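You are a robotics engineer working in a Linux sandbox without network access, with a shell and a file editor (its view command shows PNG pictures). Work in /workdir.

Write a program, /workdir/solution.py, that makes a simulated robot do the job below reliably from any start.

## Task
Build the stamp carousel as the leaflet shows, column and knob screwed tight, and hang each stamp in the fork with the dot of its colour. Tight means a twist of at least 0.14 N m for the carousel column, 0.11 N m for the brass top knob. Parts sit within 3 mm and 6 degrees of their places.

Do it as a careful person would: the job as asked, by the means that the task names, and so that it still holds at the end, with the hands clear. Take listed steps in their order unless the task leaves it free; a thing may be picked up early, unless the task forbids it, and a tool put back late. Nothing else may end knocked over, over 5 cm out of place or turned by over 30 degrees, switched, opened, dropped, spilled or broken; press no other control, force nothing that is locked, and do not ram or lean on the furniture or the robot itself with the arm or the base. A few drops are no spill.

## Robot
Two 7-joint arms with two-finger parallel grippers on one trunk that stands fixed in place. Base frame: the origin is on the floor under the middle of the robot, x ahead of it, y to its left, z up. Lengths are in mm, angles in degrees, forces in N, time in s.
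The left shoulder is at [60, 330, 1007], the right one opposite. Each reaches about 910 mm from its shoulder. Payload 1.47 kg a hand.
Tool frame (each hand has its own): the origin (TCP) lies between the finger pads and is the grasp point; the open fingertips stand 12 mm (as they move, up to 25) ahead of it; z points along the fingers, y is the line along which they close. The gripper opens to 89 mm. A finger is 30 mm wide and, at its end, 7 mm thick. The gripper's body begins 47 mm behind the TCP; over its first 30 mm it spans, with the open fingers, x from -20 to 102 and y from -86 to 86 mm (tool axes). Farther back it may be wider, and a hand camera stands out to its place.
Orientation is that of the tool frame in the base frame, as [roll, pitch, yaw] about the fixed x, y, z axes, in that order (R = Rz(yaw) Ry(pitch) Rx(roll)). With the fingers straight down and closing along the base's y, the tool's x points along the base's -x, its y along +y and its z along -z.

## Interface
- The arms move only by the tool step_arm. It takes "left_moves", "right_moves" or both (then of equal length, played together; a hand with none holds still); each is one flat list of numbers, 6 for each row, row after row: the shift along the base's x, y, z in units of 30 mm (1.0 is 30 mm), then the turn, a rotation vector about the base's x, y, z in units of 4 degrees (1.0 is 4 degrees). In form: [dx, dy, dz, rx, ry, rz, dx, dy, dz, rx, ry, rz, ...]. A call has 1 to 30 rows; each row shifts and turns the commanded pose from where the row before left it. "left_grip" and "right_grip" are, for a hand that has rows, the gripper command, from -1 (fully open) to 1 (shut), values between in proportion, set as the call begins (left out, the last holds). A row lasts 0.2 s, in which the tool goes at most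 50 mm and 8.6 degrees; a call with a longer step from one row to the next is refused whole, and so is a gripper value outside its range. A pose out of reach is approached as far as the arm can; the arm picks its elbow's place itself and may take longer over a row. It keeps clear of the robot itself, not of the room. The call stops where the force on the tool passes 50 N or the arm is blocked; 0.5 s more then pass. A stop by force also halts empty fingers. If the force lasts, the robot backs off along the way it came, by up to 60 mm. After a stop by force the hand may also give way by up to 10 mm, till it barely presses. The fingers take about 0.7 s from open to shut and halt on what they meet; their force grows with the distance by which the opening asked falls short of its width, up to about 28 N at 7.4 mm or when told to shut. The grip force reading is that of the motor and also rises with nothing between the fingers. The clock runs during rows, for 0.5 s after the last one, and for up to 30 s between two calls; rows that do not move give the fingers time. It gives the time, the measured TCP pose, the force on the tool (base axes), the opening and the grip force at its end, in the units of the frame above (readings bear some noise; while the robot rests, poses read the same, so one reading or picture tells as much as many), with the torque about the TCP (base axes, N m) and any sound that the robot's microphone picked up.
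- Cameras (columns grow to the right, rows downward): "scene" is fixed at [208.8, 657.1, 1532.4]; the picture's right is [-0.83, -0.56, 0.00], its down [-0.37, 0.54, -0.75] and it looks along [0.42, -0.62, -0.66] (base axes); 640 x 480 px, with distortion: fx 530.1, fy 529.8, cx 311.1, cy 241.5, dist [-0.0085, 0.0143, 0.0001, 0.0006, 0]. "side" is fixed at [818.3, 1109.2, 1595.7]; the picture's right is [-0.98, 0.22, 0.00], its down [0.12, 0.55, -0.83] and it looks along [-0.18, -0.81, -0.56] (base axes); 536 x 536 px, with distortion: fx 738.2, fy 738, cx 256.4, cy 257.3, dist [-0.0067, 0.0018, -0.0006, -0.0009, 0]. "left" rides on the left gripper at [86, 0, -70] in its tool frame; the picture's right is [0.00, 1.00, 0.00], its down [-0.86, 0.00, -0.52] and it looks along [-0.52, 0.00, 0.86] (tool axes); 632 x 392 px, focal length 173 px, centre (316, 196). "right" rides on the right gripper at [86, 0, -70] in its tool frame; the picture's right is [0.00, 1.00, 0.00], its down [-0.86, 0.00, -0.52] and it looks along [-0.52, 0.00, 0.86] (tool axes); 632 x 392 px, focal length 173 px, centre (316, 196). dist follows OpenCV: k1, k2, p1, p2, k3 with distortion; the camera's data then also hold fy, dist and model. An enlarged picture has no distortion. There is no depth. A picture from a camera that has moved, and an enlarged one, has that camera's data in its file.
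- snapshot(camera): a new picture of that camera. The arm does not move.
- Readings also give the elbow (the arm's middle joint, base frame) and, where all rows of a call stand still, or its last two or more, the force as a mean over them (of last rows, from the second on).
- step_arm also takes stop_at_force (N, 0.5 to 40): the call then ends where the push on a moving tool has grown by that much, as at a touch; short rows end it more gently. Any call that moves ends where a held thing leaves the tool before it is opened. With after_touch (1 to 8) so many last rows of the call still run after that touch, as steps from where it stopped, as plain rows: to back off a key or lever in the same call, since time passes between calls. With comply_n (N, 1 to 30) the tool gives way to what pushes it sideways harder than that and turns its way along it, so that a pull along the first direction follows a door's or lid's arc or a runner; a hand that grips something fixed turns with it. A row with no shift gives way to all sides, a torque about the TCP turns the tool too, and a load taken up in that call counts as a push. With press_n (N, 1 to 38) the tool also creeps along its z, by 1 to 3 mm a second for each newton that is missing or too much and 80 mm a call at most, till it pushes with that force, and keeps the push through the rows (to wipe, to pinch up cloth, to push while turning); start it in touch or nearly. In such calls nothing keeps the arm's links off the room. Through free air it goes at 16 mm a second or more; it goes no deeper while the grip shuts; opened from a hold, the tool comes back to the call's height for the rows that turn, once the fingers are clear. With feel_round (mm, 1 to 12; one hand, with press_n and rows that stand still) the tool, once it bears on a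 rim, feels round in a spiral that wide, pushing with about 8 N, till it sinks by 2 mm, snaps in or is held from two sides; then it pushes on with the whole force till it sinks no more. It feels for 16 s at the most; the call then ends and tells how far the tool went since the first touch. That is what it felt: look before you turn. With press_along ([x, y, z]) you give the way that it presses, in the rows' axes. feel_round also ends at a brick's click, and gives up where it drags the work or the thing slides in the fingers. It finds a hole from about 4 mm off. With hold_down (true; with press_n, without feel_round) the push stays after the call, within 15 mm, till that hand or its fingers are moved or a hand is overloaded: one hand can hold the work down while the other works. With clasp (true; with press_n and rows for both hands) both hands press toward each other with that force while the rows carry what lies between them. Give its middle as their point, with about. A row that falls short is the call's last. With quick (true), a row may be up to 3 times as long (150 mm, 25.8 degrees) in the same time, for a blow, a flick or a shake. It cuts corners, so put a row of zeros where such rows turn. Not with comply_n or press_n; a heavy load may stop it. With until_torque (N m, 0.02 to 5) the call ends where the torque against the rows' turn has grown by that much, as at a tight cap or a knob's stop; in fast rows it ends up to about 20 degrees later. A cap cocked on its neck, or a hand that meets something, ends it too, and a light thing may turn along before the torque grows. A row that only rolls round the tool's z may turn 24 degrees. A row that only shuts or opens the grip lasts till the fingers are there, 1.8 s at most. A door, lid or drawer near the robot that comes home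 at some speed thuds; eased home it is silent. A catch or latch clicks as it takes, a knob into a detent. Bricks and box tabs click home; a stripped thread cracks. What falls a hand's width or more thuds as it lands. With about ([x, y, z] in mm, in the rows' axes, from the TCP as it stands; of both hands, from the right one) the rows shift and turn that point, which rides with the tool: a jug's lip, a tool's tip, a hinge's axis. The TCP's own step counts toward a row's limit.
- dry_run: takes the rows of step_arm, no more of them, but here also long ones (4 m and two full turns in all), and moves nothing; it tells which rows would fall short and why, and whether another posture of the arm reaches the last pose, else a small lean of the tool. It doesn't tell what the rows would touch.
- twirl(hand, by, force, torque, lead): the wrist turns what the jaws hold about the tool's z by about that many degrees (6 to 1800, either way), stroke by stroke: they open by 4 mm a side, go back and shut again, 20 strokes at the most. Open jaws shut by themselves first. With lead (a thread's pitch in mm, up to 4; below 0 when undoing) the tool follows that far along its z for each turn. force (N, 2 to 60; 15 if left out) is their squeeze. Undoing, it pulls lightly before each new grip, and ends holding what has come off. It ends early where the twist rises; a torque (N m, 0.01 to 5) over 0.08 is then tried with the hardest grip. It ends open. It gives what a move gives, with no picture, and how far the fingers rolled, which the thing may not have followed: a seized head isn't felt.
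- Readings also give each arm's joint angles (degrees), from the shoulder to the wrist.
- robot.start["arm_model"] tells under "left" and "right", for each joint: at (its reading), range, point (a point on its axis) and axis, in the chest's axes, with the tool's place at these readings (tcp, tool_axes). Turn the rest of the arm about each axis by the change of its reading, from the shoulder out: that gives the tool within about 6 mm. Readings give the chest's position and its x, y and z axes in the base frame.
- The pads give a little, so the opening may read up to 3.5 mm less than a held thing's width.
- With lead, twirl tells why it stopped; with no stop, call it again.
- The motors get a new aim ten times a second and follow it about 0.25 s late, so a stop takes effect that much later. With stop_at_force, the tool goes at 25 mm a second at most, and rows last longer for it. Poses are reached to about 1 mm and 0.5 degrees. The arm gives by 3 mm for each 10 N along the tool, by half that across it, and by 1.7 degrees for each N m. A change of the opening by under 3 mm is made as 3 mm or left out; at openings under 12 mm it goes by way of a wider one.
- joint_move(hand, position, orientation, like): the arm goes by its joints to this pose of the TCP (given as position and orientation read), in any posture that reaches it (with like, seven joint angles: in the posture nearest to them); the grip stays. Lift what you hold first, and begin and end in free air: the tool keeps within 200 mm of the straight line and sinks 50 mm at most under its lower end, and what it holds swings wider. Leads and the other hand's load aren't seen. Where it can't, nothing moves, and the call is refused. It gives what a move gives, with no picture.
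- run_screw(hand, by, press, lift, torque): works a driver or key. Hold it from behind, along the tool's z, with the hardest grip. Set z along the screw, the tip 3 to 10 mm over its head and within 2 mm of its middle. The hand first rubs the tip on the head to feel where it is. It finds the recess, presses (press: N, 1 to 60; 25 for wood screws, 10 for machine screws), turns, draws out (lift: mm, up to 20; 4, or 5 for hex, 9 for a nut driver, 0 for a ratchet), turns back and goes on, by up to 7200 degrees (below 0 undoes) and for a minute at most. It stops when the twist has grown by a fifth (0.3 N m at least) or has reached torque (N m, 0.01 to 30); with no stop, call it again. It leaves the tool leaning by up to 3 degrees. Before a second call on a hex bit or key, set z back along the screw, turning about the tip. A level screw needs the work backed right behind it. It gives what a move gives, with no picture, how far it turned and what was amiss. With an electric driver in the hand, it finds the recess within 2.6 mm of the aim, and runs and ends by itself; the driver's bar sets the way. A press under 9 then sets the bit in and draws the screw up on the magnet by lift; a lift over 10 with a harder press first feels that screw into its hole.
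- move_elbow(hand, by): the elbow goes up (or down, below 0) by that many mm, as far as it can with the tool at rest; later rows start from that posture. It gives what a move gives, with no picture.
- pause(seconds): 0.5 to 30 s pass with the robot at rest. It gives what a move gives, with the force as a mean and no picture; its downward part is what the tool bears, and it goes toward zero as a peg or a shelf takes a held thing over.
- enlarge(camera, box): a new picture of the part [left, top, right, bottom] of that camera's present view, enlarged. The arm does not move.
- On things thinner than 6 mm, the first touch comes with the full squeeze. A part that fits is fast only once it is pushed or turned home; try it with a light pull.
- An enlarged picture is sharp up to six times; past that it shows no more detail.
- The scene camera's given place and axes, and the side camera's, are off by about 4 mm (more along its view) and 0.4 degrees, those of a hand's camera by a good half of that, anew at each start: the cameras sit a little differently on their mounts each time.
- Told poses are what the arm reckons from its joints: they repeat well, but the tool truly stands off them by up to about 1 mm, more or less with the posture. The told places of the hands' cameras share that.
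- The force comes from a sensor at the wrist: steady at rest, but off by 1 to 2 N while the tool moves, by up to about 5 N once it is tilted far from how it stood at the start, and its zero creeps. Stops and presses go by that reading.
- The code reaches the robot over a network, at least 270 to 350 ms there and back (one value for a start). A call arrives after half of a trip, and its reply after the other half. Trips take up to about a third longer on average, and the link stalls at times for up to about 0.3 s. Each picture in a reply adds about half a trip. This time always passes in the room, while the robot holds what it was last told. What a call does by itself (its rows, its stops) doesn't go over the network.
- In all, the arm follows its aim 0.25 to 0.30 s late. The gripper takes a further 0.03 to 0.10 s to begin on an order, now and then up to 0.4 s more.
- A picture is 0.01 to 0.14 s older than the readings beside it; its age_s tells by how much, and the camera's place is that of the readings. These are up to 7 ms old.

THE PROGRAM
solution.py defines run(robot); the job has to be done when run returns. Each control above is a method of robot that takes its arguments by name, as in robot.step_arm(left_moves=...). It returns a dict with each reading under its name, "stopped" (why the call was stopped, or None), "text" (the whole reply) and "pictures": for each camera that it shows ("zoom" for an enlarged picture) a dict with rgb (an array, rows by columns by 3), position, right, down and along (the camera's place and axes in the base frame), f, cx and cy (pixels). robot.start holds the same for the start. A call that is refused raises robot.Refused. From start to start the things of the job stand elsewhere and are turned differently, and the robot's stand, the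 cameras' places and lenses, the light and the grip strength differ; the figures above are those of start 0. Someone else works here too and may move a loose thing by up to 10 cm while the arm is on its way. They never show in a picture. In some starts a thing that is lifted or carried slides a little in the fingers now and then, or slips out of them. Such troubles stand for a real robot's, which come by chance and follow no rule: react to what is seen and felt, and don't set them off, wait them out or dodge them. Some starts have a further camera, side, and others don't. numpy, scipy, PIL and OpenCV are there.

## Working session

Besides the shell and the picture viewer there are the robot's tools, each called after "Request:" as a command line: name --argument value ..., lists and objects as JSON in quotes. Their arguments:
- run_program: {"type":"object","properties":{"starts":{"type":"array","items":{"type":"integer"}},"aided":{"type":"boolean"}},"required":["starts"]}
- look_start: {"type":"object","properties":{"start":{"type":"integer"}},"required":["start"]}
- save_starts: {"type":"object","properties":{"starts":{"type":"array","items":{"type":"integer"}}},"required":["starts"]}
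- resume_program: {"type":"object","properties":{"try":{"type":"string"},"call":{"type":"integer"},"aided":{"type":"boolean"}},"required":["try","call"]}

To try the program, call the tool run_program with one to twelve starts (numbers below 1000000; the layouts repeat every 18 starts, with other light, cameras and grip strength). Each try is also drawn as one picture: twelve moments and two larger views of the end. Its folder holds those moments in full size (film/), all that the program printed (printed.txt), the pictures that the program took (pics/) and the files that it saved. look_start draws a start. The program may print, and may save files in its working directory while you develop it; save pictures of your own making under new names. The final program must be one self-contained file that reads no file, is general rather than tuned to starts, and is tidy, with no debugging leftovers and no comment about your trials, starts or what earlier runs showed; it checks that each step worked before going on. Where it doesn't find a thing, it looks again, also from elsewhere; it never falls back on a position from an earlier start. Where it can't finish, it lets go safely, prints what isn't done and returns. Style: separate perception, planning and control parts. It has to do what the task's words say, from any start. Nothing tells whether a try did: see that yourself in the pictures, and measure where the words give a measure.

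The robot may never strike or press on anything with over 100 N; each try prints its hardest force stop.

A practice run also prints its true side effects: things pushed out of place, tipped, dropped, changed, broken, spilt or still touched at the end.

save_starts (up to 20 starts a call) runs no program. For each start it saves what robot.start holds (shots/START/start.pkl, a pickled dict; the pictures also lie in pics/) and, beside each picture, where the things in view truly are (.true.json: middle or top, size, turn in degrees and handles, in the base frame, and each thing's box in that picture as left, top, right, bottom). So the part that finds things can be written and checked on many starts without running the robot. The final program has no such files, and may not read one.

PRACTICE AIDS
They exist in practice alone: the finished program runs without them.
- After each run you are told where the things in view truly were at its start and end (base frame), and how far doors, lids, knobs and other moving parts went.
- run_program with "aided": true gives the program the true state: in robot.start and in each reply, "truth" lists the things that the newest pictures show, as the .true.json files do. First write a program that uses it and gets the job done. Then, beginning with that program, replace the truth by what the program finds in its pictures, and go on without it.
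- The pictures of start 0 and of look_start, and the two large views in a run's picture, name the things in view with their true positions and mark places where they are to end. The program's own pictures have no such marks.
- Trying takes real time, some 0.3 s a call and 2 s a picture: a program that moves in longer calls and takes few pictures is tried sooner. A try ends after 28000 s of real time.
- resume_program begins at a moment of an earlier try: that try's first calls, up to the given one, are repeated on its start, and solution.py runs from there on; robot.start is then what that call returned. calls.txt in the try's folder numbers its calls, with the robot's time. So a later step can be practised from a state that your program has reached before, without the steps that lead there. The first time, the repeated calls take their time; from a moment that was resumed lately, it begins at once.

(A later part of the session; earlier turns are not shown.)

```bash
cd /workdir && cat src/p1*.py
```

```text
"""Builds the stamp carousel: column on foot, wheel on column, knob on top, six stamps in their forks.

Lengths are in mm and angles in degrees. The file has five parts: models, perception, planning,
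control and the job. A hand's pose is q = (x, y, z, azimuth, tilt): the tool's x points toward the
azimuth, the fingers lean that way by the tilt, and the line along which they close stays level.
"""
import itertools
from functools import lru_cache, partial

import cv2
import numpy as np
from scipy.optimize import least_squares, linear_sum_assignment
from scipy.sparse import coo_matrix
from scipy.sparse.csgraph import dijkstra
from scipy.spatial import ConvexHull
from scipy.spatial.transform import Rotation

# ======================================================================================
# Models: frames, solids, the parts and the hand
# ======================================================================================

TABLE = 800.0
WORK_AREA = (330.0, 940.0, -620.0, 620.0)
SHOULDERS = {"left": np.array([60.0, 330.0, 1007.0]), "right": np.array([60.0, -330.0, 1007.0])}
COLOURS = ("red", "yellow", "green", "blue", "purple", "black")

COLUMN_SEAT, WHEEL_SEAT, KNOB_SEAT = 24.0, 130.0, 152.0    # heights over the foot's underside
PLATE = 3.0                                                # thickness of the wheel
DOT_RING, FORK_RING = 32.0, 56.6                           # radii on the wheel
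STAMP_HANG = 54.0                                          # height of a stamp's head underside
STAMP_BLOCK = 19.8, 10.3, 17.0                             # half length, half depth and top of its block
LEAFLET_LEAN = 30.0
FINGERTIP = 25.5                                           # ahead of the TCP, fingers near shut
UP, UPRIGHT = np.array([0.0, 0.0, 1.0]), np.eye(4)


class Trouble(Exception):
    """A step did not work out; it may be tried again."""


def wrap(angle):
    return (np.asarray(angle) + 180.0) % 360.0 - 180.0


def unit(vectors):
    return vectors / (np.linalg.norm(vectors, axis=-1, keepdims=True) + 1e-9)


def dot(a, b):
    return (a * b).sum(-1, keepdims=True)


def heading(angle):
    return np.array([np.cos(np.radians(angle)), np.sin(np.radians(angle)), 0.0])


def frame(place=(0, 0, 0), yaw=0.0, pitch=0.0, roll=0.0):
    result = np.eye(4)
    result[:3, :3] = Rotation.from_euler("xyz", [roll, pitch, yaw], degrees=True).as_matrix()
    result[:3, 3] = place
    return result


def nudge(step):
    """The frame for a shift (three numbers) and a rotation vector (three more)."""
    result = np.eye(4)
    result[:3, :3] = Rotation.from_rotvec(step[3:6], degrees=True).as_matrix()
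    result[:3, 3] = step[:3]
    return result


def inverse(pose):
    return np.linalg.inv(pose)


def carry(pose, points):
    """Points moved by a frame, or by each of a stack of frames."""
    shift = pose[..., None, :3, 3] if pose.ndim > 2 else pose[:3, 3]
    return np.asarray(points, float) @ np.swapaxes(pose[..., :3, :3], -1, -2) + shift


def on_table(point):
    return np.r_[point[:2], TABLE]


def yaw_of(pose):
    return float(np.degrees(np.arctan2(-pose[0, 1], pose[1, 1])))


def lean_of(pose):
    return float(np.degrees(np.arccos(np.clip(pose[2, 2], -1, 1))))


def tool_frame(q):
    q = np.asarray(q, float)
    ca, sa = np.cos(np.radians(q[..., 3])), np.sin(np.radians(q[..., 3]))
    ct, st = np.cos(np.radians(q[..., 4])), np.sin(np.radians(q[..., 4]))
    zero = np.zeros_like(ca)
    rows = [[ct * ca, sa, st * ca, q[..., 0]], [ct * sa, -ca, st * sa, q[..., 1]],
            [st, zero, -ct, q[..., 2]], [zero, zero, zero, zero + 1]]
    return np.stack([np.stack(row, -1) for row in rows], -2)


def tool_pose(tool):
    azimuth = np.degrees(np.arctan2(tool[0, 1], -tool[1, 1]))
    return np.r_[tool[:3, 3], azimuth, np.degrees(np.arctan2(tool[2, 0], -tool[2, 2]))]


def shifted(q, shift):
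    return np.asarray(q, float) + np.r_[shift, 0.0, 0.0]


def raised(q, height):
    return shifted(q, (0.0, 0.0, height))


class Solid:
    """A convex piece: its corners give the outline, a box or cylinder round it the distance."""

    def __init__(self, corners, is_round):
        self.corners, self.is_round = np.asarray(corners, float), is_round
        low, high = self.corners.min(0), self.corners.max(0)
        self.middle, self.half = (low + high) / 2, (high - low) / 2

    def distance(self, points):
        gap = np.abs(points - self.middle)
        if self.is_round:
            gap = np.stack([np.hypot(gap[..., 0], gap[..., 1]), gap[..., 2]], -1) - self.half[1:]
        else:
            gap = gap - self.half
        return np.linalg.norm(np.maximum(gap, 0), axis=-1) + np.minimum(gap.max(-1), 0)

    def skin(self, step):
        """Points spread over the surface, about a step apart."""
        axes = [np.linspace(-h, h, int(np.ceil(2 * h / step)) + 1) for h in self.half]
        points = np.stack(np.meshgrid(*axes), -1).reshape(-1, 3)
        points = points[(np.abs(points) > self.half - 1e-6).any(1)]
        if self.is_round:
            radius = np.maximum(np.hypot(points[:, 0], points[:, 1]), 1e-6)
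            points[:, :2] *= np.minimum(1, self.half[0] / radius)[:, None]
        return points + self.middle


def turned(*profile, at=(0, 0, 0)):
    """A solid of revolution through these (radius, height) points."""
    count = 4 * int(4 * np.sqrt(max(r for r, _ in profile)))
    angles = np.linspace(0, 2 * np.pi, count, endpoint=False)
    rings = [np.c_[r * np.cos(angles), r * np.sin(angles), np.full(count, z)] for r, z in profile]
    return Solid(np.concatenate(rings) + at, True)


def block(xs, ys, zs):
    return Solid(list(itertools.product(xs, ys, zs)), False)


class Part:
    """A thing of the job: its shape, how it is gripped, and where it is believed to be."""

    def __init__(self, name, paint, solids, grip_height=0.0, lowest_tip=0.0, width=0.0, yaws=(0,)):
        self.name, self.paint, self.solids = name, paint, solids
        self.grip_height, self.lowest_tip, self.width = grip_height, lowest_tip, width
        self.corners = np.concatenate([solid.corners for solid in solids])
        self.skin = np.concatenate([solid.skin(11.0) for solid in solids])
        self.height, self.radius = self.corners[:, 2].max(), np.hypot(*self.corners[:, :2].T).max()
        self.spine = np.linspace(0, self.height, 4)[:, None] * UP
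        self.yaws = yaws            # the turns about its axis at which it looks different
        self.marks = solids         # what is measured for an exact pose
        self.landmarks = self.corners[::7]      # what a good view of it shows
        self.faces = []             # flat tops whose rims show within the outline
        self.cores = [solids[0].middle, grip_height * UP]       # points at which its paint shows
        self.bulk = solids          # what the hand keeps clear of
        self.slices = solids        # what hides other things
        self.falls = []             # the ways it can lie on the table
        self.balance = grip_height  # where along its axis it is best taken when it lies
        self.other_holds = []       # (place on its axis, turn of the hand from across to lengthwise)
        self.least_clarity = 0.5    # at which it counts as seen
        self.pose = None
        self.mounted = False
        self.is_lost = False        # the pose is only where to look first
        self.label = 0.0            # stamps: evidence that the label is on the -y face of the pose

    @property
    def place(self):
        return self.pose[:3, 3]

    @property
    def spot(self):
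        """Where the part is on the table, or over it."""
        return on_table(carry(self.pose, self.balance * UP))

    @property
    def is_fallen(self):
        return lean_of(self.pose) > 30

    @property
    def is_upside_down(self):
        return lean_of(self.pose) > 150

    @property
    def heights(self):
        """Of its lowest and its highest point over the table."""
        heights = carry(self.pose, self.corners)[:, 2] - TABLE
        return heights.min(), heights.max()

    def lying(self, tilt, turn=0.0):
        """The part turned about its axis, tipped over toward x, and laid on the level z = 0."""
        pose = frame(pitch=tilt) @ frame(-self.balance * UP, turn)
        return frame(-carry(pose, self.corners)[:, 2].min() * UP) @ pose

    def stance(self):
        """How the part rests, whatever its spot and the direction in which it points."""
        direction = np.degrees(np.arctan2(*self.pose[1::-1, 2])) if self.is_fallen else yaw_of(self.pose)
        return inverse(frame(self.spot, direction)) @ self.pose

    def breadth(self, height, direction):
        """How wide the part is at this place on its axis, measured in a direction of the room."""
        along = direction @ self.pose[:3, :3]
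        points = np.concatenate([self.corners, self.skin])
        return self.height if abs(along[2]) > 0.7 else np.ptp(points[np.abs(points[:, 2] - height) < 7] @ along)

    def sinkage(self, width):
        """How far the part has slid down, at least, if the fingers hold it where it is only this wide."""
        radii, heights = np.hypot(*self.corners[:, :2].T), self.corners[:, 2]
        thin = (heights > self.grip_height) & (radii < width / 2 + 2)
        return heights[thin].min(initial=self.height) - self.lowest_tip

    def mismatch(self, pose):
        """How far the part is from this pose, at whichever end that is more."""
        ends = [(0, 0, 0), (0, 0, self.height), (40 * (len(self.yaws) > 1), 0, 0)]
        return np.linalg.norm(carry(pose, ends) - carry(self.pose, ends), axis=1).max()


def make_stamp(colour):
    length, depth, top = STAMP_BLOCK
    solids = [block((-length, length), (-depth, depth), (3, top)), turned((8.3, top), (8.3, 20), (4.75, 32)),
              turned((4.75, 32), (4.75, 54)), turned((10.9, 54), (12, 65.7), (7.7, 74))]
    stamp = Part(colour + " stamp", colour, solids, 65.7, 56.5, 24.0, range(0, 180, 15))
    stamp.faces, stamp.landmarks, stamp.least_clarity = [turned((7.7, 74))], solids[0].skin(8.0), 0.4
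    stamp.falls, stamp.other_holds = [stamp.lying(88.4, 90), stamp.lying(99.1)], [(10.0, 0), (37.0, 90)]
    return stamp


def make_wheel():
    wheel = Part("wheel", "any", [turned((75, 0), (75, PLATE)), turned((13, PLATE), (13, 21))],
                 13.0, 5.0, 26.0, range(0, 60, 6))
    wheel.marks = [turned((6.05, PLATE), at=DOT_RING * heading(60 * k)) for k in range(6)]
    wheel.faces = [turned((13, 21)), turned((5.25, 21))]
    wheel.landmarks = np.concatenate([mark.corners[::7] for mark in wheel.marks])
    return wheel


def make_foot():
    solids = [turned((63.65, 0), (63.65, 9), (61.7, 11), (13, 19)), turned((13, 19), (13, 24)),
              turned((4, 24), (4, 38))]
    foot = Part("foot", "black", solids, 22.0, 19.0, 26.0)
    foot.marks, foot.landmarks, foot.cores = solids[:1], solids[0].corners[::7], [(45, 0, 3), (-45, 0, 3)]
    return foot


def make_column():
    solids = [turned((11, 0), (11, 106)), turned((5, 106), (5, 128)), turned((3, 128), (3, 139))]
    column = Part("column", "steel", solids, 93.0, 80.0, 22.0)
    column.faces, column.least_clarity, column.balance = [turned((11, 106))], 0.55, 66.0
    column.falls, column.other_holds = [column.lying(90)], [(25.0, 0), (95.0, 0)]
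    return column


def make_knob():
    solids = [turned((8, 0), (8, 15)), turned((14, 15), (14, 25), (12.3, 26.6))]
    knob = Part("knob", "brass", solids, 20.0, 5.0, 28.0)
    knob.falls, knob.other_holds = [knob.lying(90), knob.lying(68.2), knob.lying(180)], [(13.3, 90)]
    return knob


def make_leaflet():
    """Its frame stands at the middle of the lower edge, with z up the leaning sheet."""
    sheet = block((0, 5), np.linspace(-210, 210, 9), np.linspace(0, 300, 9))
    leaflet = Part("leaflet", "grey", [sheet])
    leaflet.cores = [(0, 0, 6)]
    leaflet.bulk = [block((-4, 150), (-214, 214), (-4, 304))]
    leaflet.slices = [block((0, 5), np.linspace(-210, 210, 9), (z, z + 15)) for z in range(0, 300, 15)]
    return leaflet


CAMERA_MOUNT = np.array([[0, -0.8559, -0.5172, 86], [1, 0, 0, 0], [0, -0.5172, 0.8559, -70], [0, 0, 0, 1]])
PICTURE = (632, 392)
FOCAL = 173.3


def fingertip(opening):
    return np.interp(opening, (22, 40, 60, 89), (FINGERTIP, 24.5, 21.5, 13))


@lru_cache(maxsize=None)
def finger_solids(opening):
    """Fingers, linkage and palm in the tool frame, at an opening in whole mm."""
    tip = fingertip(opening)
    solids = [block((-20, 20), (-52, 52), (-80, -47))]
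    for side in (-1, 1):
        inner = side * opening / 2
        solids += [block((-14, 14), (inner, inner + side * 7), (tip - 16, tip)),
                   block((-15, 15), (inner, inner + side * 13), (tip - 40, tip - 16)),
                   block((-16, 16), (inner, inner + side * 22), (tip - 58, tip - 40)),
                   block((-16, 16), (inner, inner + side * 42), (-80, tip - 58))]
    return solids


@lru_cache(maxsize=None)
def hand_skin(opening):
    """Points on the whole hand in the tool frame: fingers, body, camera with its stalk, wrist."""
    bulk = [block((-29, 29), (-52, 52), (-110, -80)), block((-38, 38), (-52, 52), (-150, -110)),
            block((66, 106), (-24, 24), (-92, -47)), block((38, 80), (-10, 10), (-135, -85)),
            block((-64, -38), (-22, 22), (-155, -100)), turned((50, -290), (50, -150))]
    return np.concatenate([solid.skin(12.0) for solid in finger_solids(opening)]
                          + [solid.skin(20.0) for solid in bulk])


class Scene:
    """All that is believed about the things on the table."""

    def __init__(self):
        self.leaflet, self.foot, self.column = make_leaflet(), make_foot(), make_column()
        self.wheel, self.knob = make_wheel(), make_knob()
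        self.stamps = [make_stamp(colour) for colour in COLOURS]
        self.parts = [self.leaflet, self.foot, self.wheel, *self.stamps, self.knob, self.column]
        self.forks = {}         # colour: direction of its fork in the wheel's frame
        self.dot_misfits = np.zeros((6, len(COLOURS)))      # of each dot with each colour, summed
        self.table_rim = None   # the lines round an area that is known to be table
        self.loading_side = None    # the direction in which a fork best faces while it gets its stamp

    def floor(self):
        """The height below which the hand may not go: over everything, while nothing is known."""
        return TABLE + self.column.height if self.table_rim is None else TABLE - 3

    def note_table(self):
        """The table reaches at least as far as the things that stand on it."""
        bases = [carry(part.pose, part.solids[0].corners) for part in self.placed()]
        self.table_rim = ConvexHull(np.concatenate(bases)[:, :2]).equations

    def inland(self, spots):
        """How far within the known part of the table these spots lie."""
        return -(spots[..., :2] @ self.table_rim[:, :2].T + self.table_rim[:, 2]).max(-1)

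    def wall(self):
        return 700.0 if self.leaflet.pose is None else self.leaflet.place[0] + 180

    def off_leaflet(self, spots):
        """How far these spots on the table lie from the leaflet; below zero if under or behind it."""
        if self.leaflet.pose is None:
            return np.full(spots.shape[:-1], np.inf)
        local = carry(inverse(frame(self.leaflet.place, yaw_of(self.leaflet.pose))), spots)
        return np.maximum(-local[..., 0], np.abs(local[..., 1]) - 210)

    def tallest_loose(self, load):
        loose = [part for part in self.parts[1:] if not part.mounted and not (load and part is load[0])]
        return TABLE + max(part.height for part in loose)

    def placed(self, without=()):
        return [part for part in self.parts if part.pose is not None and part not in without]

    def stances(self, part):
        """The ways in which a part may come to rest when dropped: on the table, the foot's rim or the wheel."""
        stances = [UPRIGHT, *part.falls]
        if part is self.wheel:
            stances.append(frame(7 * UP))
        if part is self.knob and self.wheel.mounted:
            stances += [frame((WHEEL_SEAT + PLATE) * UP) @ stance for stance in stances]
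        return stances

    def loading_spot(self):
        """The spot on the table over which stamps are lifted to their forks."""
        return self.foot.spot + (0 if self.loading_side is None else 115 * heading(self.loading_side))

    def off_loading_side(self, stamp, turn=0.0):
        """By what angle the stamp's fork would miss the loading side after this turn of the wheel."""
        return abs(wrap(yaw_of(self.wheel.pose) + self.forks[stamp.paint] + turn - self.loading_side))

    def misturn(self, stamp):
        return abs(wrap(yaw_of(stamp.pose) - yaw_of(self.seat(stamp))))

    def hangs_right(self, stamp):
        return stamp.mounted and np.linalg.norm(stamp.place - self.seat(stamp)[:3, 3]) < 2.3 and self.misturn(stamp) < 3.8

    def seat(self, part):
        """Where a part belongs on the carousel."""
        if part in self.stamps:
            fork = self.forks[part.paint]
            spot = FORK_RING * heading(fork) + (0, 0, PLATE - STAMP_HANG)
            return self.wheel.pose @ frame(spot, fork + 90)
        height = {self.column: COLUMN_SEAT, self.wheel: WHEEL_SEAT, self.knob: KNOB_SEAT}[part]
        return frame(self.foot.place + (0, 0, height))
```

```bash
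cd /workdir && cat src/p2*.py
```

```text
# ======================================================================================
# Perception: the parts' outlines are matched with the hand cameras' pictures
# ======================================================================================

# Log(red / green), log(blue / green) and log brightness, each as a difference from the table's.
PAINTS = {"red": (1.59, 0.03, -1.0), "yellow": (0.2, -1.96, -0.6), "green": (-1.03, -0.84, -1.0),
          "blue": (-0.42, 1.18, -0.8), "purple": (0.52, 1.16, -0.65), "black": (-0.05, 0.1, -1.2),
          "brass": (0.32, -1.02, -0.7)}


def ramp(value, zero, one):
    return np.clip((value - zero) / (one - zero), 0, 1)


def best_of(options):
    """The (score, thing) pair with the highest score."""
    return max(options, key=lambda option: option[0])


def sample(image, pixels):
    """The image's values at these (column, row) positions."""
    flat = pixels.reshape(-1, 2).astype(np.float32)
    count = len(flat)
    grid = np.concatenate([flat, np.zeros((1024 - count % 1024, 2), np.float32)]).reshape(-1, 1024, 2)
    values = cv2.remap(image, grid, None, cv2.INTER_LINEAR, borderMode=cv2.BORDER_REPLICATE)
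    return values.reshape(-1, *image.shape[2:])[:count].reshape(pixels.shape[:-1] + image.shape[2:])


class Camera:
    """What is learnt about a hand camera: its error on the mount, and the table's colour in it."""

    def __init__(self):
        self.error = np.eye(4)
        self.table_tint = np.zeros(3, np.float32)


class View:
    """The geometry of what a hand camera sees from one pose."""

    def __init__(self, camera, tool, opening, load=None):
        self.camera, self.tool, self.opening, self.load = camera, tool, int(round(opening)), load
        self.size, self.focal, self.centre = PICTURE, FOCAL, np.array(PICTURE) / 2

    @property
    def eye(self):
        return self.tool @ CAMERA_MOUNT @ self.camera.error

    def project(self, points):
        local = carry(inverse(self.eye), points)
        return local[..., :2] / np.maximum(local[..., 2:], 1.0) * self.focal + self.centre - 0.5

    def scale(self, points):
        """Pixels for each mm at these points."""
        return self.focal / np.maximum(carry(inverse(self.eye), points)[..., 2], 20.0)

    def cover(self, scene, subject):
        """For each pixel, the height below which the subject may be hidden by something else."""
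        shapes = [(np.inf, carry(self.tool, solid.corners)) for solid in finger_solids(self.opening)]
        if self.load and self.load[0] is not subject:
            part, grasp = self.load
            shapes += [(np.inf, carry(self.tool @ grasp, solid.corners)) for solid in part.solids]
        reach = np.inf          # things that stand farther off than this are behind the subject
        if subject.pose is not None and not subject.is_lost:
            reach = np.linalg.norm(carry(subject.pose, subject.corners)[:, :2] - self.eye[:2, 3], axis=1).max() + 12
        for part in scene.placed(without=[subject]):
            corners = [carry(part.pose, solid.corners) for solid in part.slices]
            shapes += [(points[:, 2].max(), points) for points in corners if part.radius > 50
                       or np.linalg.norm(points[:, :2] - self.eye[:2, 3], axis=1).min() < reach]
        heights = np.zeros(self.size[::-1], np.float32)
        for top, points in sorted(shapes, key=lambda shape: shape[0]):
            points = points[carry(inverse(self.eye), points)[:, 2] > 10]
            if len(points) > 2:
                hull = cv2.convexHull(self.project(points).round().astype(np.int32))
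                cv2.fillConvexPoly(heights, hull, float(min(top, 5000.0)))
        rim = 2 * int(1 + self.focal / FOCAL) + 1
        heights = cv2.dilate(heights, np.ones((rim, rim), np.uint8))
        heights[:3], heights[-3:], heights[:, :3], heights[:, -3:] = (5000.0,) * 4
        return heights

    def shows(self, cover, points):
        return sample(cover, self.project(points)) < points[..., 2] + 2.0


class Picture(View):
    """A view with its image."""

    def __init__(self, camera, data, opening, load=None):
        left, _, right = np.linalg.svd(np.array([data["right"], data["down"], data["along"]], float).T)
        eye = np.eye(4)
        eye[:3, :3], eye[:3, 3] = left @ right, data["position"]
        super().__init__(camera, eye @ inverse(CAMERA_MOUNT), opening, load)
        self.size, self.focal = data["rgb"].shape[1::-1], data["f"]
        self.centre = np.array([data["cx"], data["cy"]], float)
        self.image = cv2.GaussianBlur(data["rgb"].astype(np.float32), (0, 0), 0.9)
        logs = np.log(self.image + 6)
        self.tints = np.dstack([logs[..., 0] - logs[..., 1], logs[..., 2] - logs[..., 1], logs.mean(2)])
        self.likenesses, self.fields = {}, {}

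    def edges(self, blur):
        """For each pixel: the doubled direction across its edge, from 0 long (grain) to 1 (a clear edge)."""
        if blur not in self.fields:
            logs = cv2.GaussianBlur(np.log(self.image + 6), (0, 0), 0.7 * blur - 0.6)
            dx, dy = blur * cv2.Sobel(logs, -1, 1, 0), blur * cv2.Sobel(logs, -1, 0, 1)
            xx, yy, xy = [cv2.GaussianBlur((a * b).sum(2), (0, 0), blur) for a, b in ((dx, dx), (dy, dy), (dx, dy))]
            field = np.dstack([xx - yy, 2 * xy])
            size = np.linalg.norm(field, axis=2) + 1e-9
            grain = np.sqrt(np.median(xx + yy)) + 0.005
            self.fields[blur] = (field * (ramp(np.sqrt(size) / grain, 0.7, 3.0) / size)[..., None]).astype(np.float32)
        return self.fields[blur]

    def likeness(self, paint):
        """How well each pixel agrees with a paint, from 0 to 1."""
        if paint not in self.likenesses:
            red, blue, light = np.moveaxis(self.tints - self.camera.table_tint, 2, 0)
            chroma = np.hypot(red, blue)
            if paint == "black":
                like = ramp(light, -0.45, -0.85) * ramp(chroma, 0.5, 0.3)
            elif paint == "grey":
                like = ramp(blue, 0.03, 0.08) * ramp(chroma, 0.4, 0.25) * ramp(light, -0.9, -0.6)
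            elif paint == "steel":
                like = ramp(chroma, 0.35, 0.2) * ramp(light, -1.3, -0.9)
            elif paint == "any":
                like = np.ones_like(red)
            else:
                tint = PAINTS[paint]
                off = np.abs(wrap(np.degrees(np.arctan2(blue, red) - np.arctan2(tint[1], tint[0]))))
                spread = 6 if paint in ("yellow", "brass") else 12
                like = ramp(off, 2 * spread, spread) * ramp(chroma / np.hypot(*tint[:2]), 0.2, 0.45)
            self.likenesses[paint] = like.astype(np.float32)
        return self.likenesses[paint]


def learn_table_tint(pictures):
    """The table fills most of the middle of the work area, so the median there is its colour."""
    grid = np.stack(np.meshgrid(np.arange(520, 700, 6), np.arange(-300, 400, 6), TABLE), -1).reshape(-1, 3)
    tints = []
    for picture in pictures:
        pixels = picture.project(grid)
        tints.append(sample(picture.tints, pixels[((pixels > 0) & (pixels < picture.size)).all(1)]))
    pictures[0].camera.table_tint = np.median(np.concatenate(tints), 0)


def outline(view, solids, pose, spacing):
    """Points of the part along its outline (own frame), and the outward normals in the picture."""
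    eye = inverse(view.eye) @ pose
    corners = [solid.corners[carry(eye, solid.corners)[:, 2] > 20] for solid in solids]
    rings = []
    for points in corners:
        if len(points) > 2:
            pixels = view.project(carry(pose, points))
            order = cv2.convexHull(pixels.astype(np.float32), returnPoints=False).ravel()
            along = np.roll(pixels[order], -1, 0) - pixels[order]
            length = np.linalg.norm(along, axis=1) + 1e-9
            rings.append((points[order], pixels[order], np.c_[along[:, 1], -along[:, 0]] / length[:, None], length))
    found, normals = [np.zeros((0, 3))], [np.zeros((0, 2))]
    for points, _, normal, length in rings:
        length = length / view.scale(carry(pose, points)).mean()
        walked = np.r_[0, np.cumsum(length)]
        stops = np.arange(spacing / 2, min(walked[-1], 4000), spacing)
        side = np.searchsorted(walked, stops) - 1
        share = ((stops - walked[side]) / length[side])[:, None]
        rim = points[side] * (1 - share) + np.roll(points, -1, 0)[side] * share
        pixels, free = view.project(carry(pose, rim)), np.ones(len(rim), bool)
        for other, their_pixels, their_normal, _ in rings:
            if other is not points and len(rim):
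                free &= (pixels @ their_normal.T - (their_pixels * their_normal).sum(1)).max(1) > 1
        found.append(rim[free])
        normals.append(normal[side][free])
    return np.concatenate(found), np.concatenate(normals)


class Look:
    """Some pictures, prepared for finding and measuring one part in them."""

    def __init__(self, scene, part, pictures):
        self.scene, self.part, self.pictures = scene, part, pictures
        self.covers = [picture.cover(scene, part) for picture in pictures]

    def __iter__(self):
        return zip(self.pictures, self.covers)

    def share(self, total, seen, traced):
        """The mean merit of the points seen, less where only a sliver of those traced is in sight."""
        return total / (np.maximum(seen, traced / max(len(self.pictures), 2)) + 10)

    def match(self, pose, shifts, slack):
        """For the pose moved by each shift: the share of its outline near an edge of its paint."""
        part, paint = self.part, self.part.paint
        total, count, traced = np.zeros(len(shifts)), np.zeros(len(shifts)), 0
        for picture, cover in self:
            rim, normals = outline(picture, part.solids, pose, 3.0 + part.radius / 12)
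            if not len(rim):
                continue
            points = carry(pose, rim) + shifts[:, None]
            pixels = picture.project(points)
            step = np.maximum(slack * picture.scale(carry(pose, rim)), 1.5)[:, None] * normals
            inner, outer = sample(picture.image, pixels - step), sample(picture.image, pixels + step)
            contrast = np.linalg.norm(inner - outer, axis=-1) / np.exp(picture.camera.table_tint[2])
            like = picture.likeness(paint)
            edge = ramp(contrast, 0.04, 0.2) * sample(like, pixels - step)
            if paint != "steel":
                edge *= 1 - 0.8 * sample(like, pixels + step)
            seen = sample(cover, pixels) < points[..., 2] + 2.0
            total, count, traced = total + (edge * seen).sum(1), count + seen.sum(1), traced + len(rim)
        return self.share(total, count, traced)

    def traces(self, picture, pose):
        """The lines by which the part is measured: points (own frame), normals, and the paint within."""
        part = self.part
        is_hung = part.mounted and part in self.scene.stamps
        groups = [(part.solids[-1:] if is_hung else part.marks, part.paint)]
        if carry(inverse(pose), picture.eye[:3, 3])[2] > part.height:
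            groups += [([face], part.paint if part in self.scene.stamps else "any") for face in part.faces]
        return [(*outline(picture, solids, pose, 1.5 + part.radius / 60), paint) for solids, paint in groups]

    def clarity(self, pose, shifts=np.zeros((1, 3))):
        """For the pose moved by each shift: the share of its lines that lie right on sharp edges."""
        total, count, traced = np.zeros(len(shifts)), np.zeros(len(shifts)), 0
        for picture, cover in self:
            blur = int(np.clip(picture.scale(carry(pose, (0, 0, self.part.height / 2))) / 2.2 + 0.5, 1, 3))
            for rim, normals, paint in self.traces(picture, pose):
                if len(rim):
                    points = carry(pose, rim) + shifts[:, None]
                    pixels = picture.project(points)
                    doubled = np.c_[normals[:, 0] ** 2 - normals[:, 1] ** 2, 2 * normals[:, 0] * normals[:, 1]]
                    edge = ramp((sample(picture.edges(blur), pixels) * doubled).sum(-1), 0.3, 0.9)
                    edge *= 0.2 + 0.8 * sample(picture.likeness(paint), pixels - 2.5 * blur * normals)
                    seen = sample(cover, pixels) < points[..., 2] + 2.0
                    total, count, traced = total + (edge * seen).sum(1), count + seen.sum(1), traced + len(rim)
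        return self.share(total, count, traced)

    def painted(self, points, paints):
        """For each paint and point: in what share of the pictures that show the point it has that paint."""
        total, count = np.zeros((len(paints), *points.shape[:-1])), np.zeros(points.shape[:-1])
        for picture, cover in self:
            pixels = picture.project(points)
            seen = sample(cover, pixels) < points[..., 2] + 2.0
            total += [seen * sample(picture.likeness(paint), pixels) for paint in paints]
            count += seen
        return total / np.maximum(count, 1)

    def colouring(self, pose, shifts):
        """For the pose moved by each shift: how much of the part's paint, or the wheel's dots, is there."""
        if self.part is self.scene.wheel:
            ring = [DOT_RING * heading(angle) + PLATE * UP for angle in range(0, 360, 12)]
            return self.painted(carry(pose, ring) + shifts[:, None], COLOURS[:-1]).max(2).mean(0)
        return self.painted(carry(pose, self.part.cores) + shifts[:, None], [self.part.paint])[0].max(1)

    def search(self, stances, area, step):
        """Likely (score, pose) pairs, the best first, for the part in these stances anywhere in the area."""
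        found, cell = [], 90.0
        offsets = np.arange(-cell / 2, cell / 2, step)
        shifts = np.stack(np.meshgrid(offsets, offsets, 0.0), -1).reshape(-1, 3)
        for x in np.arange(area[0], area[1], cell) + cell / 2:
            for y in np.arange(area[2], area[3], cell) + cell / 2:
                within = shifts[(shifts[:, 0] + x <= area[1]) & (shifts[:, 1] + y <= area[3])]
                for stance in stances if len(within) else ():
                    pose = frame((x, y, 0)) @ stance
                    is_open = self.scene.off_leaflet(within[:, None] + carry(pose, self.part.spine)).min(1) > -4
                    scores = self.colouring(pose, within) * is_open
                    likely, scores = within[scores > 0.4], scores[scores > 0.4]
                    if len(likely):
                        if self.part is not self.scene.wheel:
                            scores = self.match(pose, likely, max(2.0, 0.75 * step))
                        found.append((scores.max(), frame(likely[scores.argmax()]) @ pose))
        return sorted(found, key=lambda option: -option[0])

    def best_turn(self, pose, yaws, shifts, rate=None):
        """The best (score, pose) among these turns about the upright and these shifts."""
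        middle, options = carry(pose, self.part.height / 2 * UP), []
        for yaw in yaws:
            turn = frame(middle, yaw) @ frame(-middle) @ pose
            scores = (rate or self.clarity)(turn, shifts)
            options.append((scores.max(), frame(shifts[scores.argmax()]) @ turn))
        return best_of(options)

    def square_up(self, pose, span, slack=3.0):
        """A stamp's pose, spun so that the top of its block runs along the edges near it; and how sharp they are."""
        length, depth, top = STAMP_BLOCK
        halves = np.array([length, depth, length, depth])
        along, out = np.meshgrid(np.linspace(-0.92, 0.92, 25), np.arange(-slack, slack + 0.1, 0.25))
        rims = np.array([carry(frame(yaw=90 * k), np.dstack([along * halves[k], halves[k - 1] + out, top + 0 * out]))
                         for k in range(4)])
        poses = [pose @ frame(yaw=spin) for spin in np.arange(-span, span + 0.1, 0.5)]
        points, scores = np.array([carry(each, rims) for each in poses]), 0.0
        for picture, cover in self:
            tints, seen = sample(picture.tints, picture.project(points)), picture.shows(cover, points)
            jumps = (tints[:, :, 2:] - tints[:, :, :-2]) * (seen[:, :, 2:] & seen[:, :, :-2])[..., None]
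            scores = scores + np.linalg.norm(jumps.mean(3), axis=-1).max(2) @ halves
        return scores.max(), poses[scores.argmax()]

    def fit(self, pose, doubt, basis=None, reach=2.0):
        """Pull the lines onto the edges. Doubt: how far each of the six motions of the basis may go."""
        basis = frame(pose[:3, 3]) if basis is None else basis
        free, motion = np.flatnonzero(doubt), np.zeros(6)

        def moved(by):
            return basis @ nudge(by) @ inverse(basis) @ pose

        def across(picture, rim, normals, by):
            return (picture.project(carry(moved(by), rim)) * normals).sum(1)

        for span in np.geomspace(reach, 0.8, 6):
            slopes, misses, weights = [np.zeros((0, len(free)))], [[]], [[]]
            for picture, cover in self:
                for rim, normals, paint in self.traces(picture, moved(motion)):
                    seen = picture.shows(cover, carry(moved(motion), rim))
                    if seen.sum() < 5:
                        continue
                    rim, normals = rim[seen], normals[seen]
                    points = carry(moved(motion), rim)
                    scale = picture.scale(points)
                    miss, weight = nearest_edges(picture, paint, picture.project(points), normals, span * scale)
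                    now = across(picture, rim, normals, motion)
                    slope = [across(picture, rim, normals, motion + 0.01 * np.eye(6)[k]) - now for k in free]
                    slopes.append(np.array(slope).T / 0.01 / scale[:, None])
                    misses.append(miss / scale)
                    weights.append(weight)
            slope, miss, weight = np.concatenate(slopes), np.concatenate(misses), np.concatenate(weights)
            change, prior = np.zeros(len(free)), 1 / np.array(doubt, float)[free] ** 2
            for _ in range(6):
                trust = weight / (1 + ((miss - slope @ change) / (span / 4)) ** 2) / 0.5 ** 2
                change = np.linalg.solve(slope.T @ (slope * trust[:, None]) + np.diag(prior),
                                         slope.T @ (trust * miss) - prior * motion[free])
            motion[free] += change
        return moved(motion)


def nearest_edges(picture, paint, pixels, normals, spans):
    """Along each normal: how many pixels off the likeliest edge lies, and a weight for it."""
    spans = np.maximum(spans, 2.0)
    ticks = np.linspace(-1.5, 1.5, 37)
    line = pixels[:, None] + (spans[:, None] * ticks)[..., None] * normals[:, None]
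    aside = 1.5 * np.c_[-normals[:, 1], normals[:, 0]][:, None]
    profile = sum(sample(picture.image, line + k * aside) for k in (-1, 0, 1)) / 3
    jump = np.linalg.norm(profile[:, 6:] - profile[:, :-6], axis=2) / np.exp(picture.camera.table_tint[2])
    like = sample(picture.likeness(paint), line - 1.5 * normals[:, None])[:, :-6]
    ticks = ticks[3:-3]
    peaks = (jump[:, 1:-1] >= jump[:, :-2]) & (jump[:, 1:-1] >= jump[:, 2:])
    merit = (np.sqrt(jump) * (0.15 + like) * np.exp(-ticks ** 2))[:, 1:-1] * peaks
    best, rows = merit.argmax(1) + 1, np.arange(len(pixels))
    before, peak, after = jump[rows, best - 1], jump[rows, best], jump[rows, best + 1]
    between = np.clip(0.5 * (before - after) / np.minimum(before - 2 * peak + after, -1e-9), -1, 1)
    weight = ramp(peak, 0.01, 0.1) * (0.15 + 0.85 * like[rows, best]) * peaks.any(1)
    return (ticks[best] + between * (ticks[1] - ticks[0])) * spans, weight


def around(place, radius):
    return place[0] - radius, place[0] + radius, place[1] - radius, place[1] + radius


def grid(radius, step):
    ticks = np.arange(-radius, radius + step / 2, step)
    return np.stack(np.meshgrid(ticks, ticks, 0.0), -1).reshape(-1, 3)


def find_leaflet(scene, pictures):
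    look = Look(scene, scene.leaflet, pictures)
    stances = [frame((0, 0, TABLE + 4), yaw, LEAFLET_LEAN) for yaw in (-6, -3, 0, 3, 6)]
    found = look.search(stances, (600, 950, -400, 400), 10.0)
    if not found or found[0][0] < 0.3:
        return None
    _, pose = look.best_turn(found[0][1], np.arange(-3, 3.1, 0.75), grid(12.5, 2.5), partial(look.match, slack=3.0))
    return look.fit(pose, (5, 5, 0, 0, 0, 2), reach=4.0)


def find_foot_roughly(scene, pictures):
    """The foot's pose in pictures of cameras that are not calibrated yet."""
    found = Look(scene, scene.foot, pictures).search([frame(TABLE * UP)], WORK_AREA, 6.0)
    return found[0][1] if found and found[0][0] > 0.3 else None


def calibrate_camera(scene, pictures):
    """Fit the camera's error and the foot's place to views of the foot. Returns whether they agree."""
    camera, looks = pictures[0].camera, [Look(scene, scene.foot, [picture]) for picture in pictures]
    guess = np.r_[np.zeros(6), scene.foot.place[:2]]

    def misses(guess, spots, depth_weight):
        eyes = [picture.tool @ CAMERA_MOUNT @ nudge(guess[:6]) for picture in pictures]
        miss = np.array([carry(inverse(eye), (*guess[6:], TABLE)) for eye in eyes]) - spots
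        return miss - (1 - depth_weight) * unit(spots) * dot(miss, unit(spots))

    def strain(guess, *measured):
        return np.r_[misses(guess, *measured).ravel() / 0.2, guess[:6] / (3, 3, 4, 0.3, 0.3, 0.3)]

    # How far off the foot is shows in its size, but only once its rim is followed all round.
    for radius, depth_weight in ((12, 0.0), (4, 0.0), (0, 0.3), (0, 0.3)):
        poses = [look.best_turn(frame((*guess[6:], TABLE)), (0,), grid(radius, 1.0))[1] for look in looks]
        poses = [look.fit(pose, (3, 3, 10 * depth_weight, 0, 0, 0)) for look, pose in zip(looks, poses)]
        clarity = min(look.clarity(pose)[0] for look, pose in zip(looks, poses))
        spots = np.array([carry(inverse(picture.eye), pose[:3, 3]) for picture, pose in zip(pictures, poses)])
        guess = least_squares(strain, guess, args=(spots, depth_weight), loss="soft_l1", f_scale=3).x
        camera.error = nudge(guess[:6])
    if clarity < 0.4 or np.linalg.norm(misses(guess, spots, depth_weight), axis=1).max() > 3:
        camera.error = np.eye(4)
        return False
    scene.foot.pose = frame((*guess[6:], TABLE))
    return True


def find_resting(scene, part, pictures, area, stance):
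    """The (score, pose) of a part that rests on the table in this stance, turned any way."""
    look = Look(scene, part, pictures)
    if 30 < lean_of(stance) < 150:
        rough_yaws, fine_yaws = range(0, 360, 15), range(-12, 13, 3)
    else:
        rough_yaws, fine_yaws = range(0, 180, 45) if part in scene.stamps else (0,), part.yaws
    step = 3.0 if part.radius < 50 and len(rough_yaws) < 10 else 4.5
    found = look.search([frame(TABLE * UP, yaw) @ stance for yaw in rough_yaws], area, step)
    if not found:
        return 0.0, None
    count, shifts = 2 if len(rough_yaws) < 10 else 4, grid(6, 1.0)
    if part is scene.column:
        count, shifts = 12, grid(24 if len(fine_yaws) == 1 else 10, 1.0)
    _, pose = best_of(look.best_turn(pose, fine_yaws, shifts) for _, pose in found[:count])
    pose = look.fit(pose, (3, 3, 0, 0, 0, 8 * (len(fine_yaws) > 1)))
    return look.clarity(pose)[0], pose


def find_near(scene, part, pictures, pose, radius, yaws=(0,)):
    """The (score, pose) of a part that may have shifted or turned a little on its level."""
    look = Look(scene, part, pictures)
    pose = look.fit(look.best_turn(pose, yaws, grid(radius, 1.0))[1], (3, 3, 0, 0, 0, 3 * (len(yaws) > 1)))
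    return look.clarity(pose)[0], pose


def find_hanging(scene, stamp, picture, span):
    """The pose of a stamp in its fork, turned as its block and its label are seen to be, if they show clearly."""
    sharpness, pose = Look(scene, stamp, [picture]).square_up(stamp.pose, span, 4.0)
    if sharpness < 10:
        return stamp.pose
    return pose @ frame(yaw=180 * (label_evidence(scene, stamp, [picture], pose) < -0.6))


def has_gone(scene, part, picture):
    """Whether the part's place is in plain view and shows nothing of it."""
    look, is_plain = Look(scene, part, [picture]), part is scene.column
    in_view = picture.shows(look.covers[0], carry(part.pose, part.skin)).mean() > 0.8
    if not in_view or picture.scale(part.place) < (0.6 if is_plain else 0.42):
        return False
    has_paint = not is_plain and look.colouring(part.pose, grid(3, 3)).max() > 0.3
    return not has_paint and look.clarity(part.pose, grid(4, 1)).max() < 0.3


def find_in_fingers(scene, picture):
    """The (score, grasp) of the held part. It mostly has only spun or sunk; more takes clear evidence."""
    part, grasp = picture.load
    look, before = Look(scene, part, [picture]), picture.tool @ grasp
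    held = carry(inverse(grasp), (fingertip(picture.opening) - 9) * UP) * UP
    grip = carry(before, held)
    upright, pivot = frame(grip, yaw_of(picture.tool)), picture.tool @ frame(carry(grasp, held))
    can_spin = len(part.yaws) > 1 and lean_of(before) < 30

    def rate(pose, shifts):
        change = carry(pose, part.corners[::5]) + shifts[:, None] - carry(before, part.corners[::5])
        change = np.linalg.norm(change, axis=2).max(1)
        return look.clarity(pose, shifts) - 0.05 * ramp(change, 1.5, 4) - 0.003 * change

    def shifts_of(xs, ys, zs):
        return np.stack(np.meshgrid(xs, ys, zs), -1).reshape(-1, 3) @ upright[:3, :3].T

    spins = range(-18, 19, 2) if can_spin else (0,)
    score, pose = look.best_turn(before, spins, shifts_of(0, (-0.5, 0, 0.5), np.arange(-22, 2, 0.5)), rate)
    swings = [pivot @ frame(pitch=swing) @ inverse(pivot) @ pose for swing in np.arange(-20, 21, 2)]
    shifts = shifts_of(np.arange(-6, 7), (-1, 0, 1), np.arange(-8, 9))
    swung_score, swung = best_of(look.best_turn(each, (0,), shifts, rate) for each in swings)
    if swung_score > max(1.4 * score, 0.4):
        pose = look.fit(swung, (0.7, 0.3, 0.7, 0.3, 1.0, 3.0 * can_spin), pivot)
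        score = look.clarity(pose)[0]
    else:
        pose = look.fit(pose, (0, 0.5, 1.0, 0.5, 0.5, 2.0 * can_spin), upright)
        sunk, spun = (carry(pose, held) - grip) * UP, yaw_of(pose @ inverse(before)) * can_spin
        score, pose = look.clarity(pose)[0], frame(grip + sunk, spun) @ frame(-grip) @ before
    if can_spin and part in scene.stamps:
        pose = look.square_up(pose, 25)[1]
    return score, inverse(picture.tool) @ pose


def label_evidence(scene, stamp, pictures, pose):
    """Above zero if the label is on the -y face of a stamp at this pose, below zero if on the other.

    A label shows by its lettering or by the lack of paint. From afar, a shaded one looks black."""
    evidence, xs = 0.0, np.linspace(-14, 14, 29)
    for picture, cover in Look(scene, stamp, pictures):
        is_sharp = ramp(picture.scale(pose[:3, 3]), 1.0, 1.6)
        for side in (-1, 1):
            face = carry(pose, [[(x, STAMP_BLOCK[1] * side, z) for z in (8, 10, 12)] for x in xs])
            facing = side * pose[:3, 1] @ unit(picture.eye[:3, 3] - face.mean((0, 1)))
            weight = ramp(facing, 0.25, 0.5) * ramp(picture.shows(cover, face).mean(), 0.85, 1.0)
            tints = sample(picture.tints, picture.project(face)).reshape(len(xs), -1)
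            ripple = (tints - np.polyval(np.polyfit(xs, tints, 1), xs[:, None])).std(0).reshape(3, 3)
            lettered = ramp(np.median(np.linalg.norm(ripple, axis=1)), 0.11, 0.18)
            bare = ramp(sample(picture.likeness(stamp.paint), picture.project(face)).mean(), 0.4, 0.1)
            plain = (1 - max(bare, lettered)) * (is_sharp if stamp.paint == "black" else 1)
            evidence += side * weight * (plain - max(bare, lettered * is_sharp))
    return float(evidence)


def read_dots(scene, pictures, pose):
    """The wheel's pose, turned by sixths so that its dots agree with those seen before; notes their colours."""
    misfits, paints = np.zeros((6, len(COLOURS))), np.array([PAINTS[colour] for colour in COLOURS])
    for picture, cover in Look(scene, scene.wheel, pictures):
        for k in range(6):
            spot = carry(pose, DOT_RING * heading(60 * k) + grid(2, 2) + (0, 0, PLATE))
            if picture.shows(cover, spot).all():
                tint = np.median(sample(picture.tints, picture.project(spot)), 0) - picture.camera.table_tint
                misfit = np.linalg.norm((tint - paints) * (1, 1, 0.4), axis=1)
                misfits[k] += np.minimum(misfit, 1.5) * min(picture.scale(spot[0]), 2.0)
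    sums = [scene.dot_misfits + np.roll(misfits, -k, 0) for k in range(6)]
    sixths = int(np.argmin([total[linear_sum_assignment(total)].sum() + 0.01 * k for k, total in enumerate(sums)]))
    scene.dot_misfits = sums[sixths]
    scene.forks = {COLOURS[colour]: 60.0 * k for k, colour in zip(*linear_sum_assignment(sums[sixths]))}
    return pose @ frame(yaw=60 * sixths)
```

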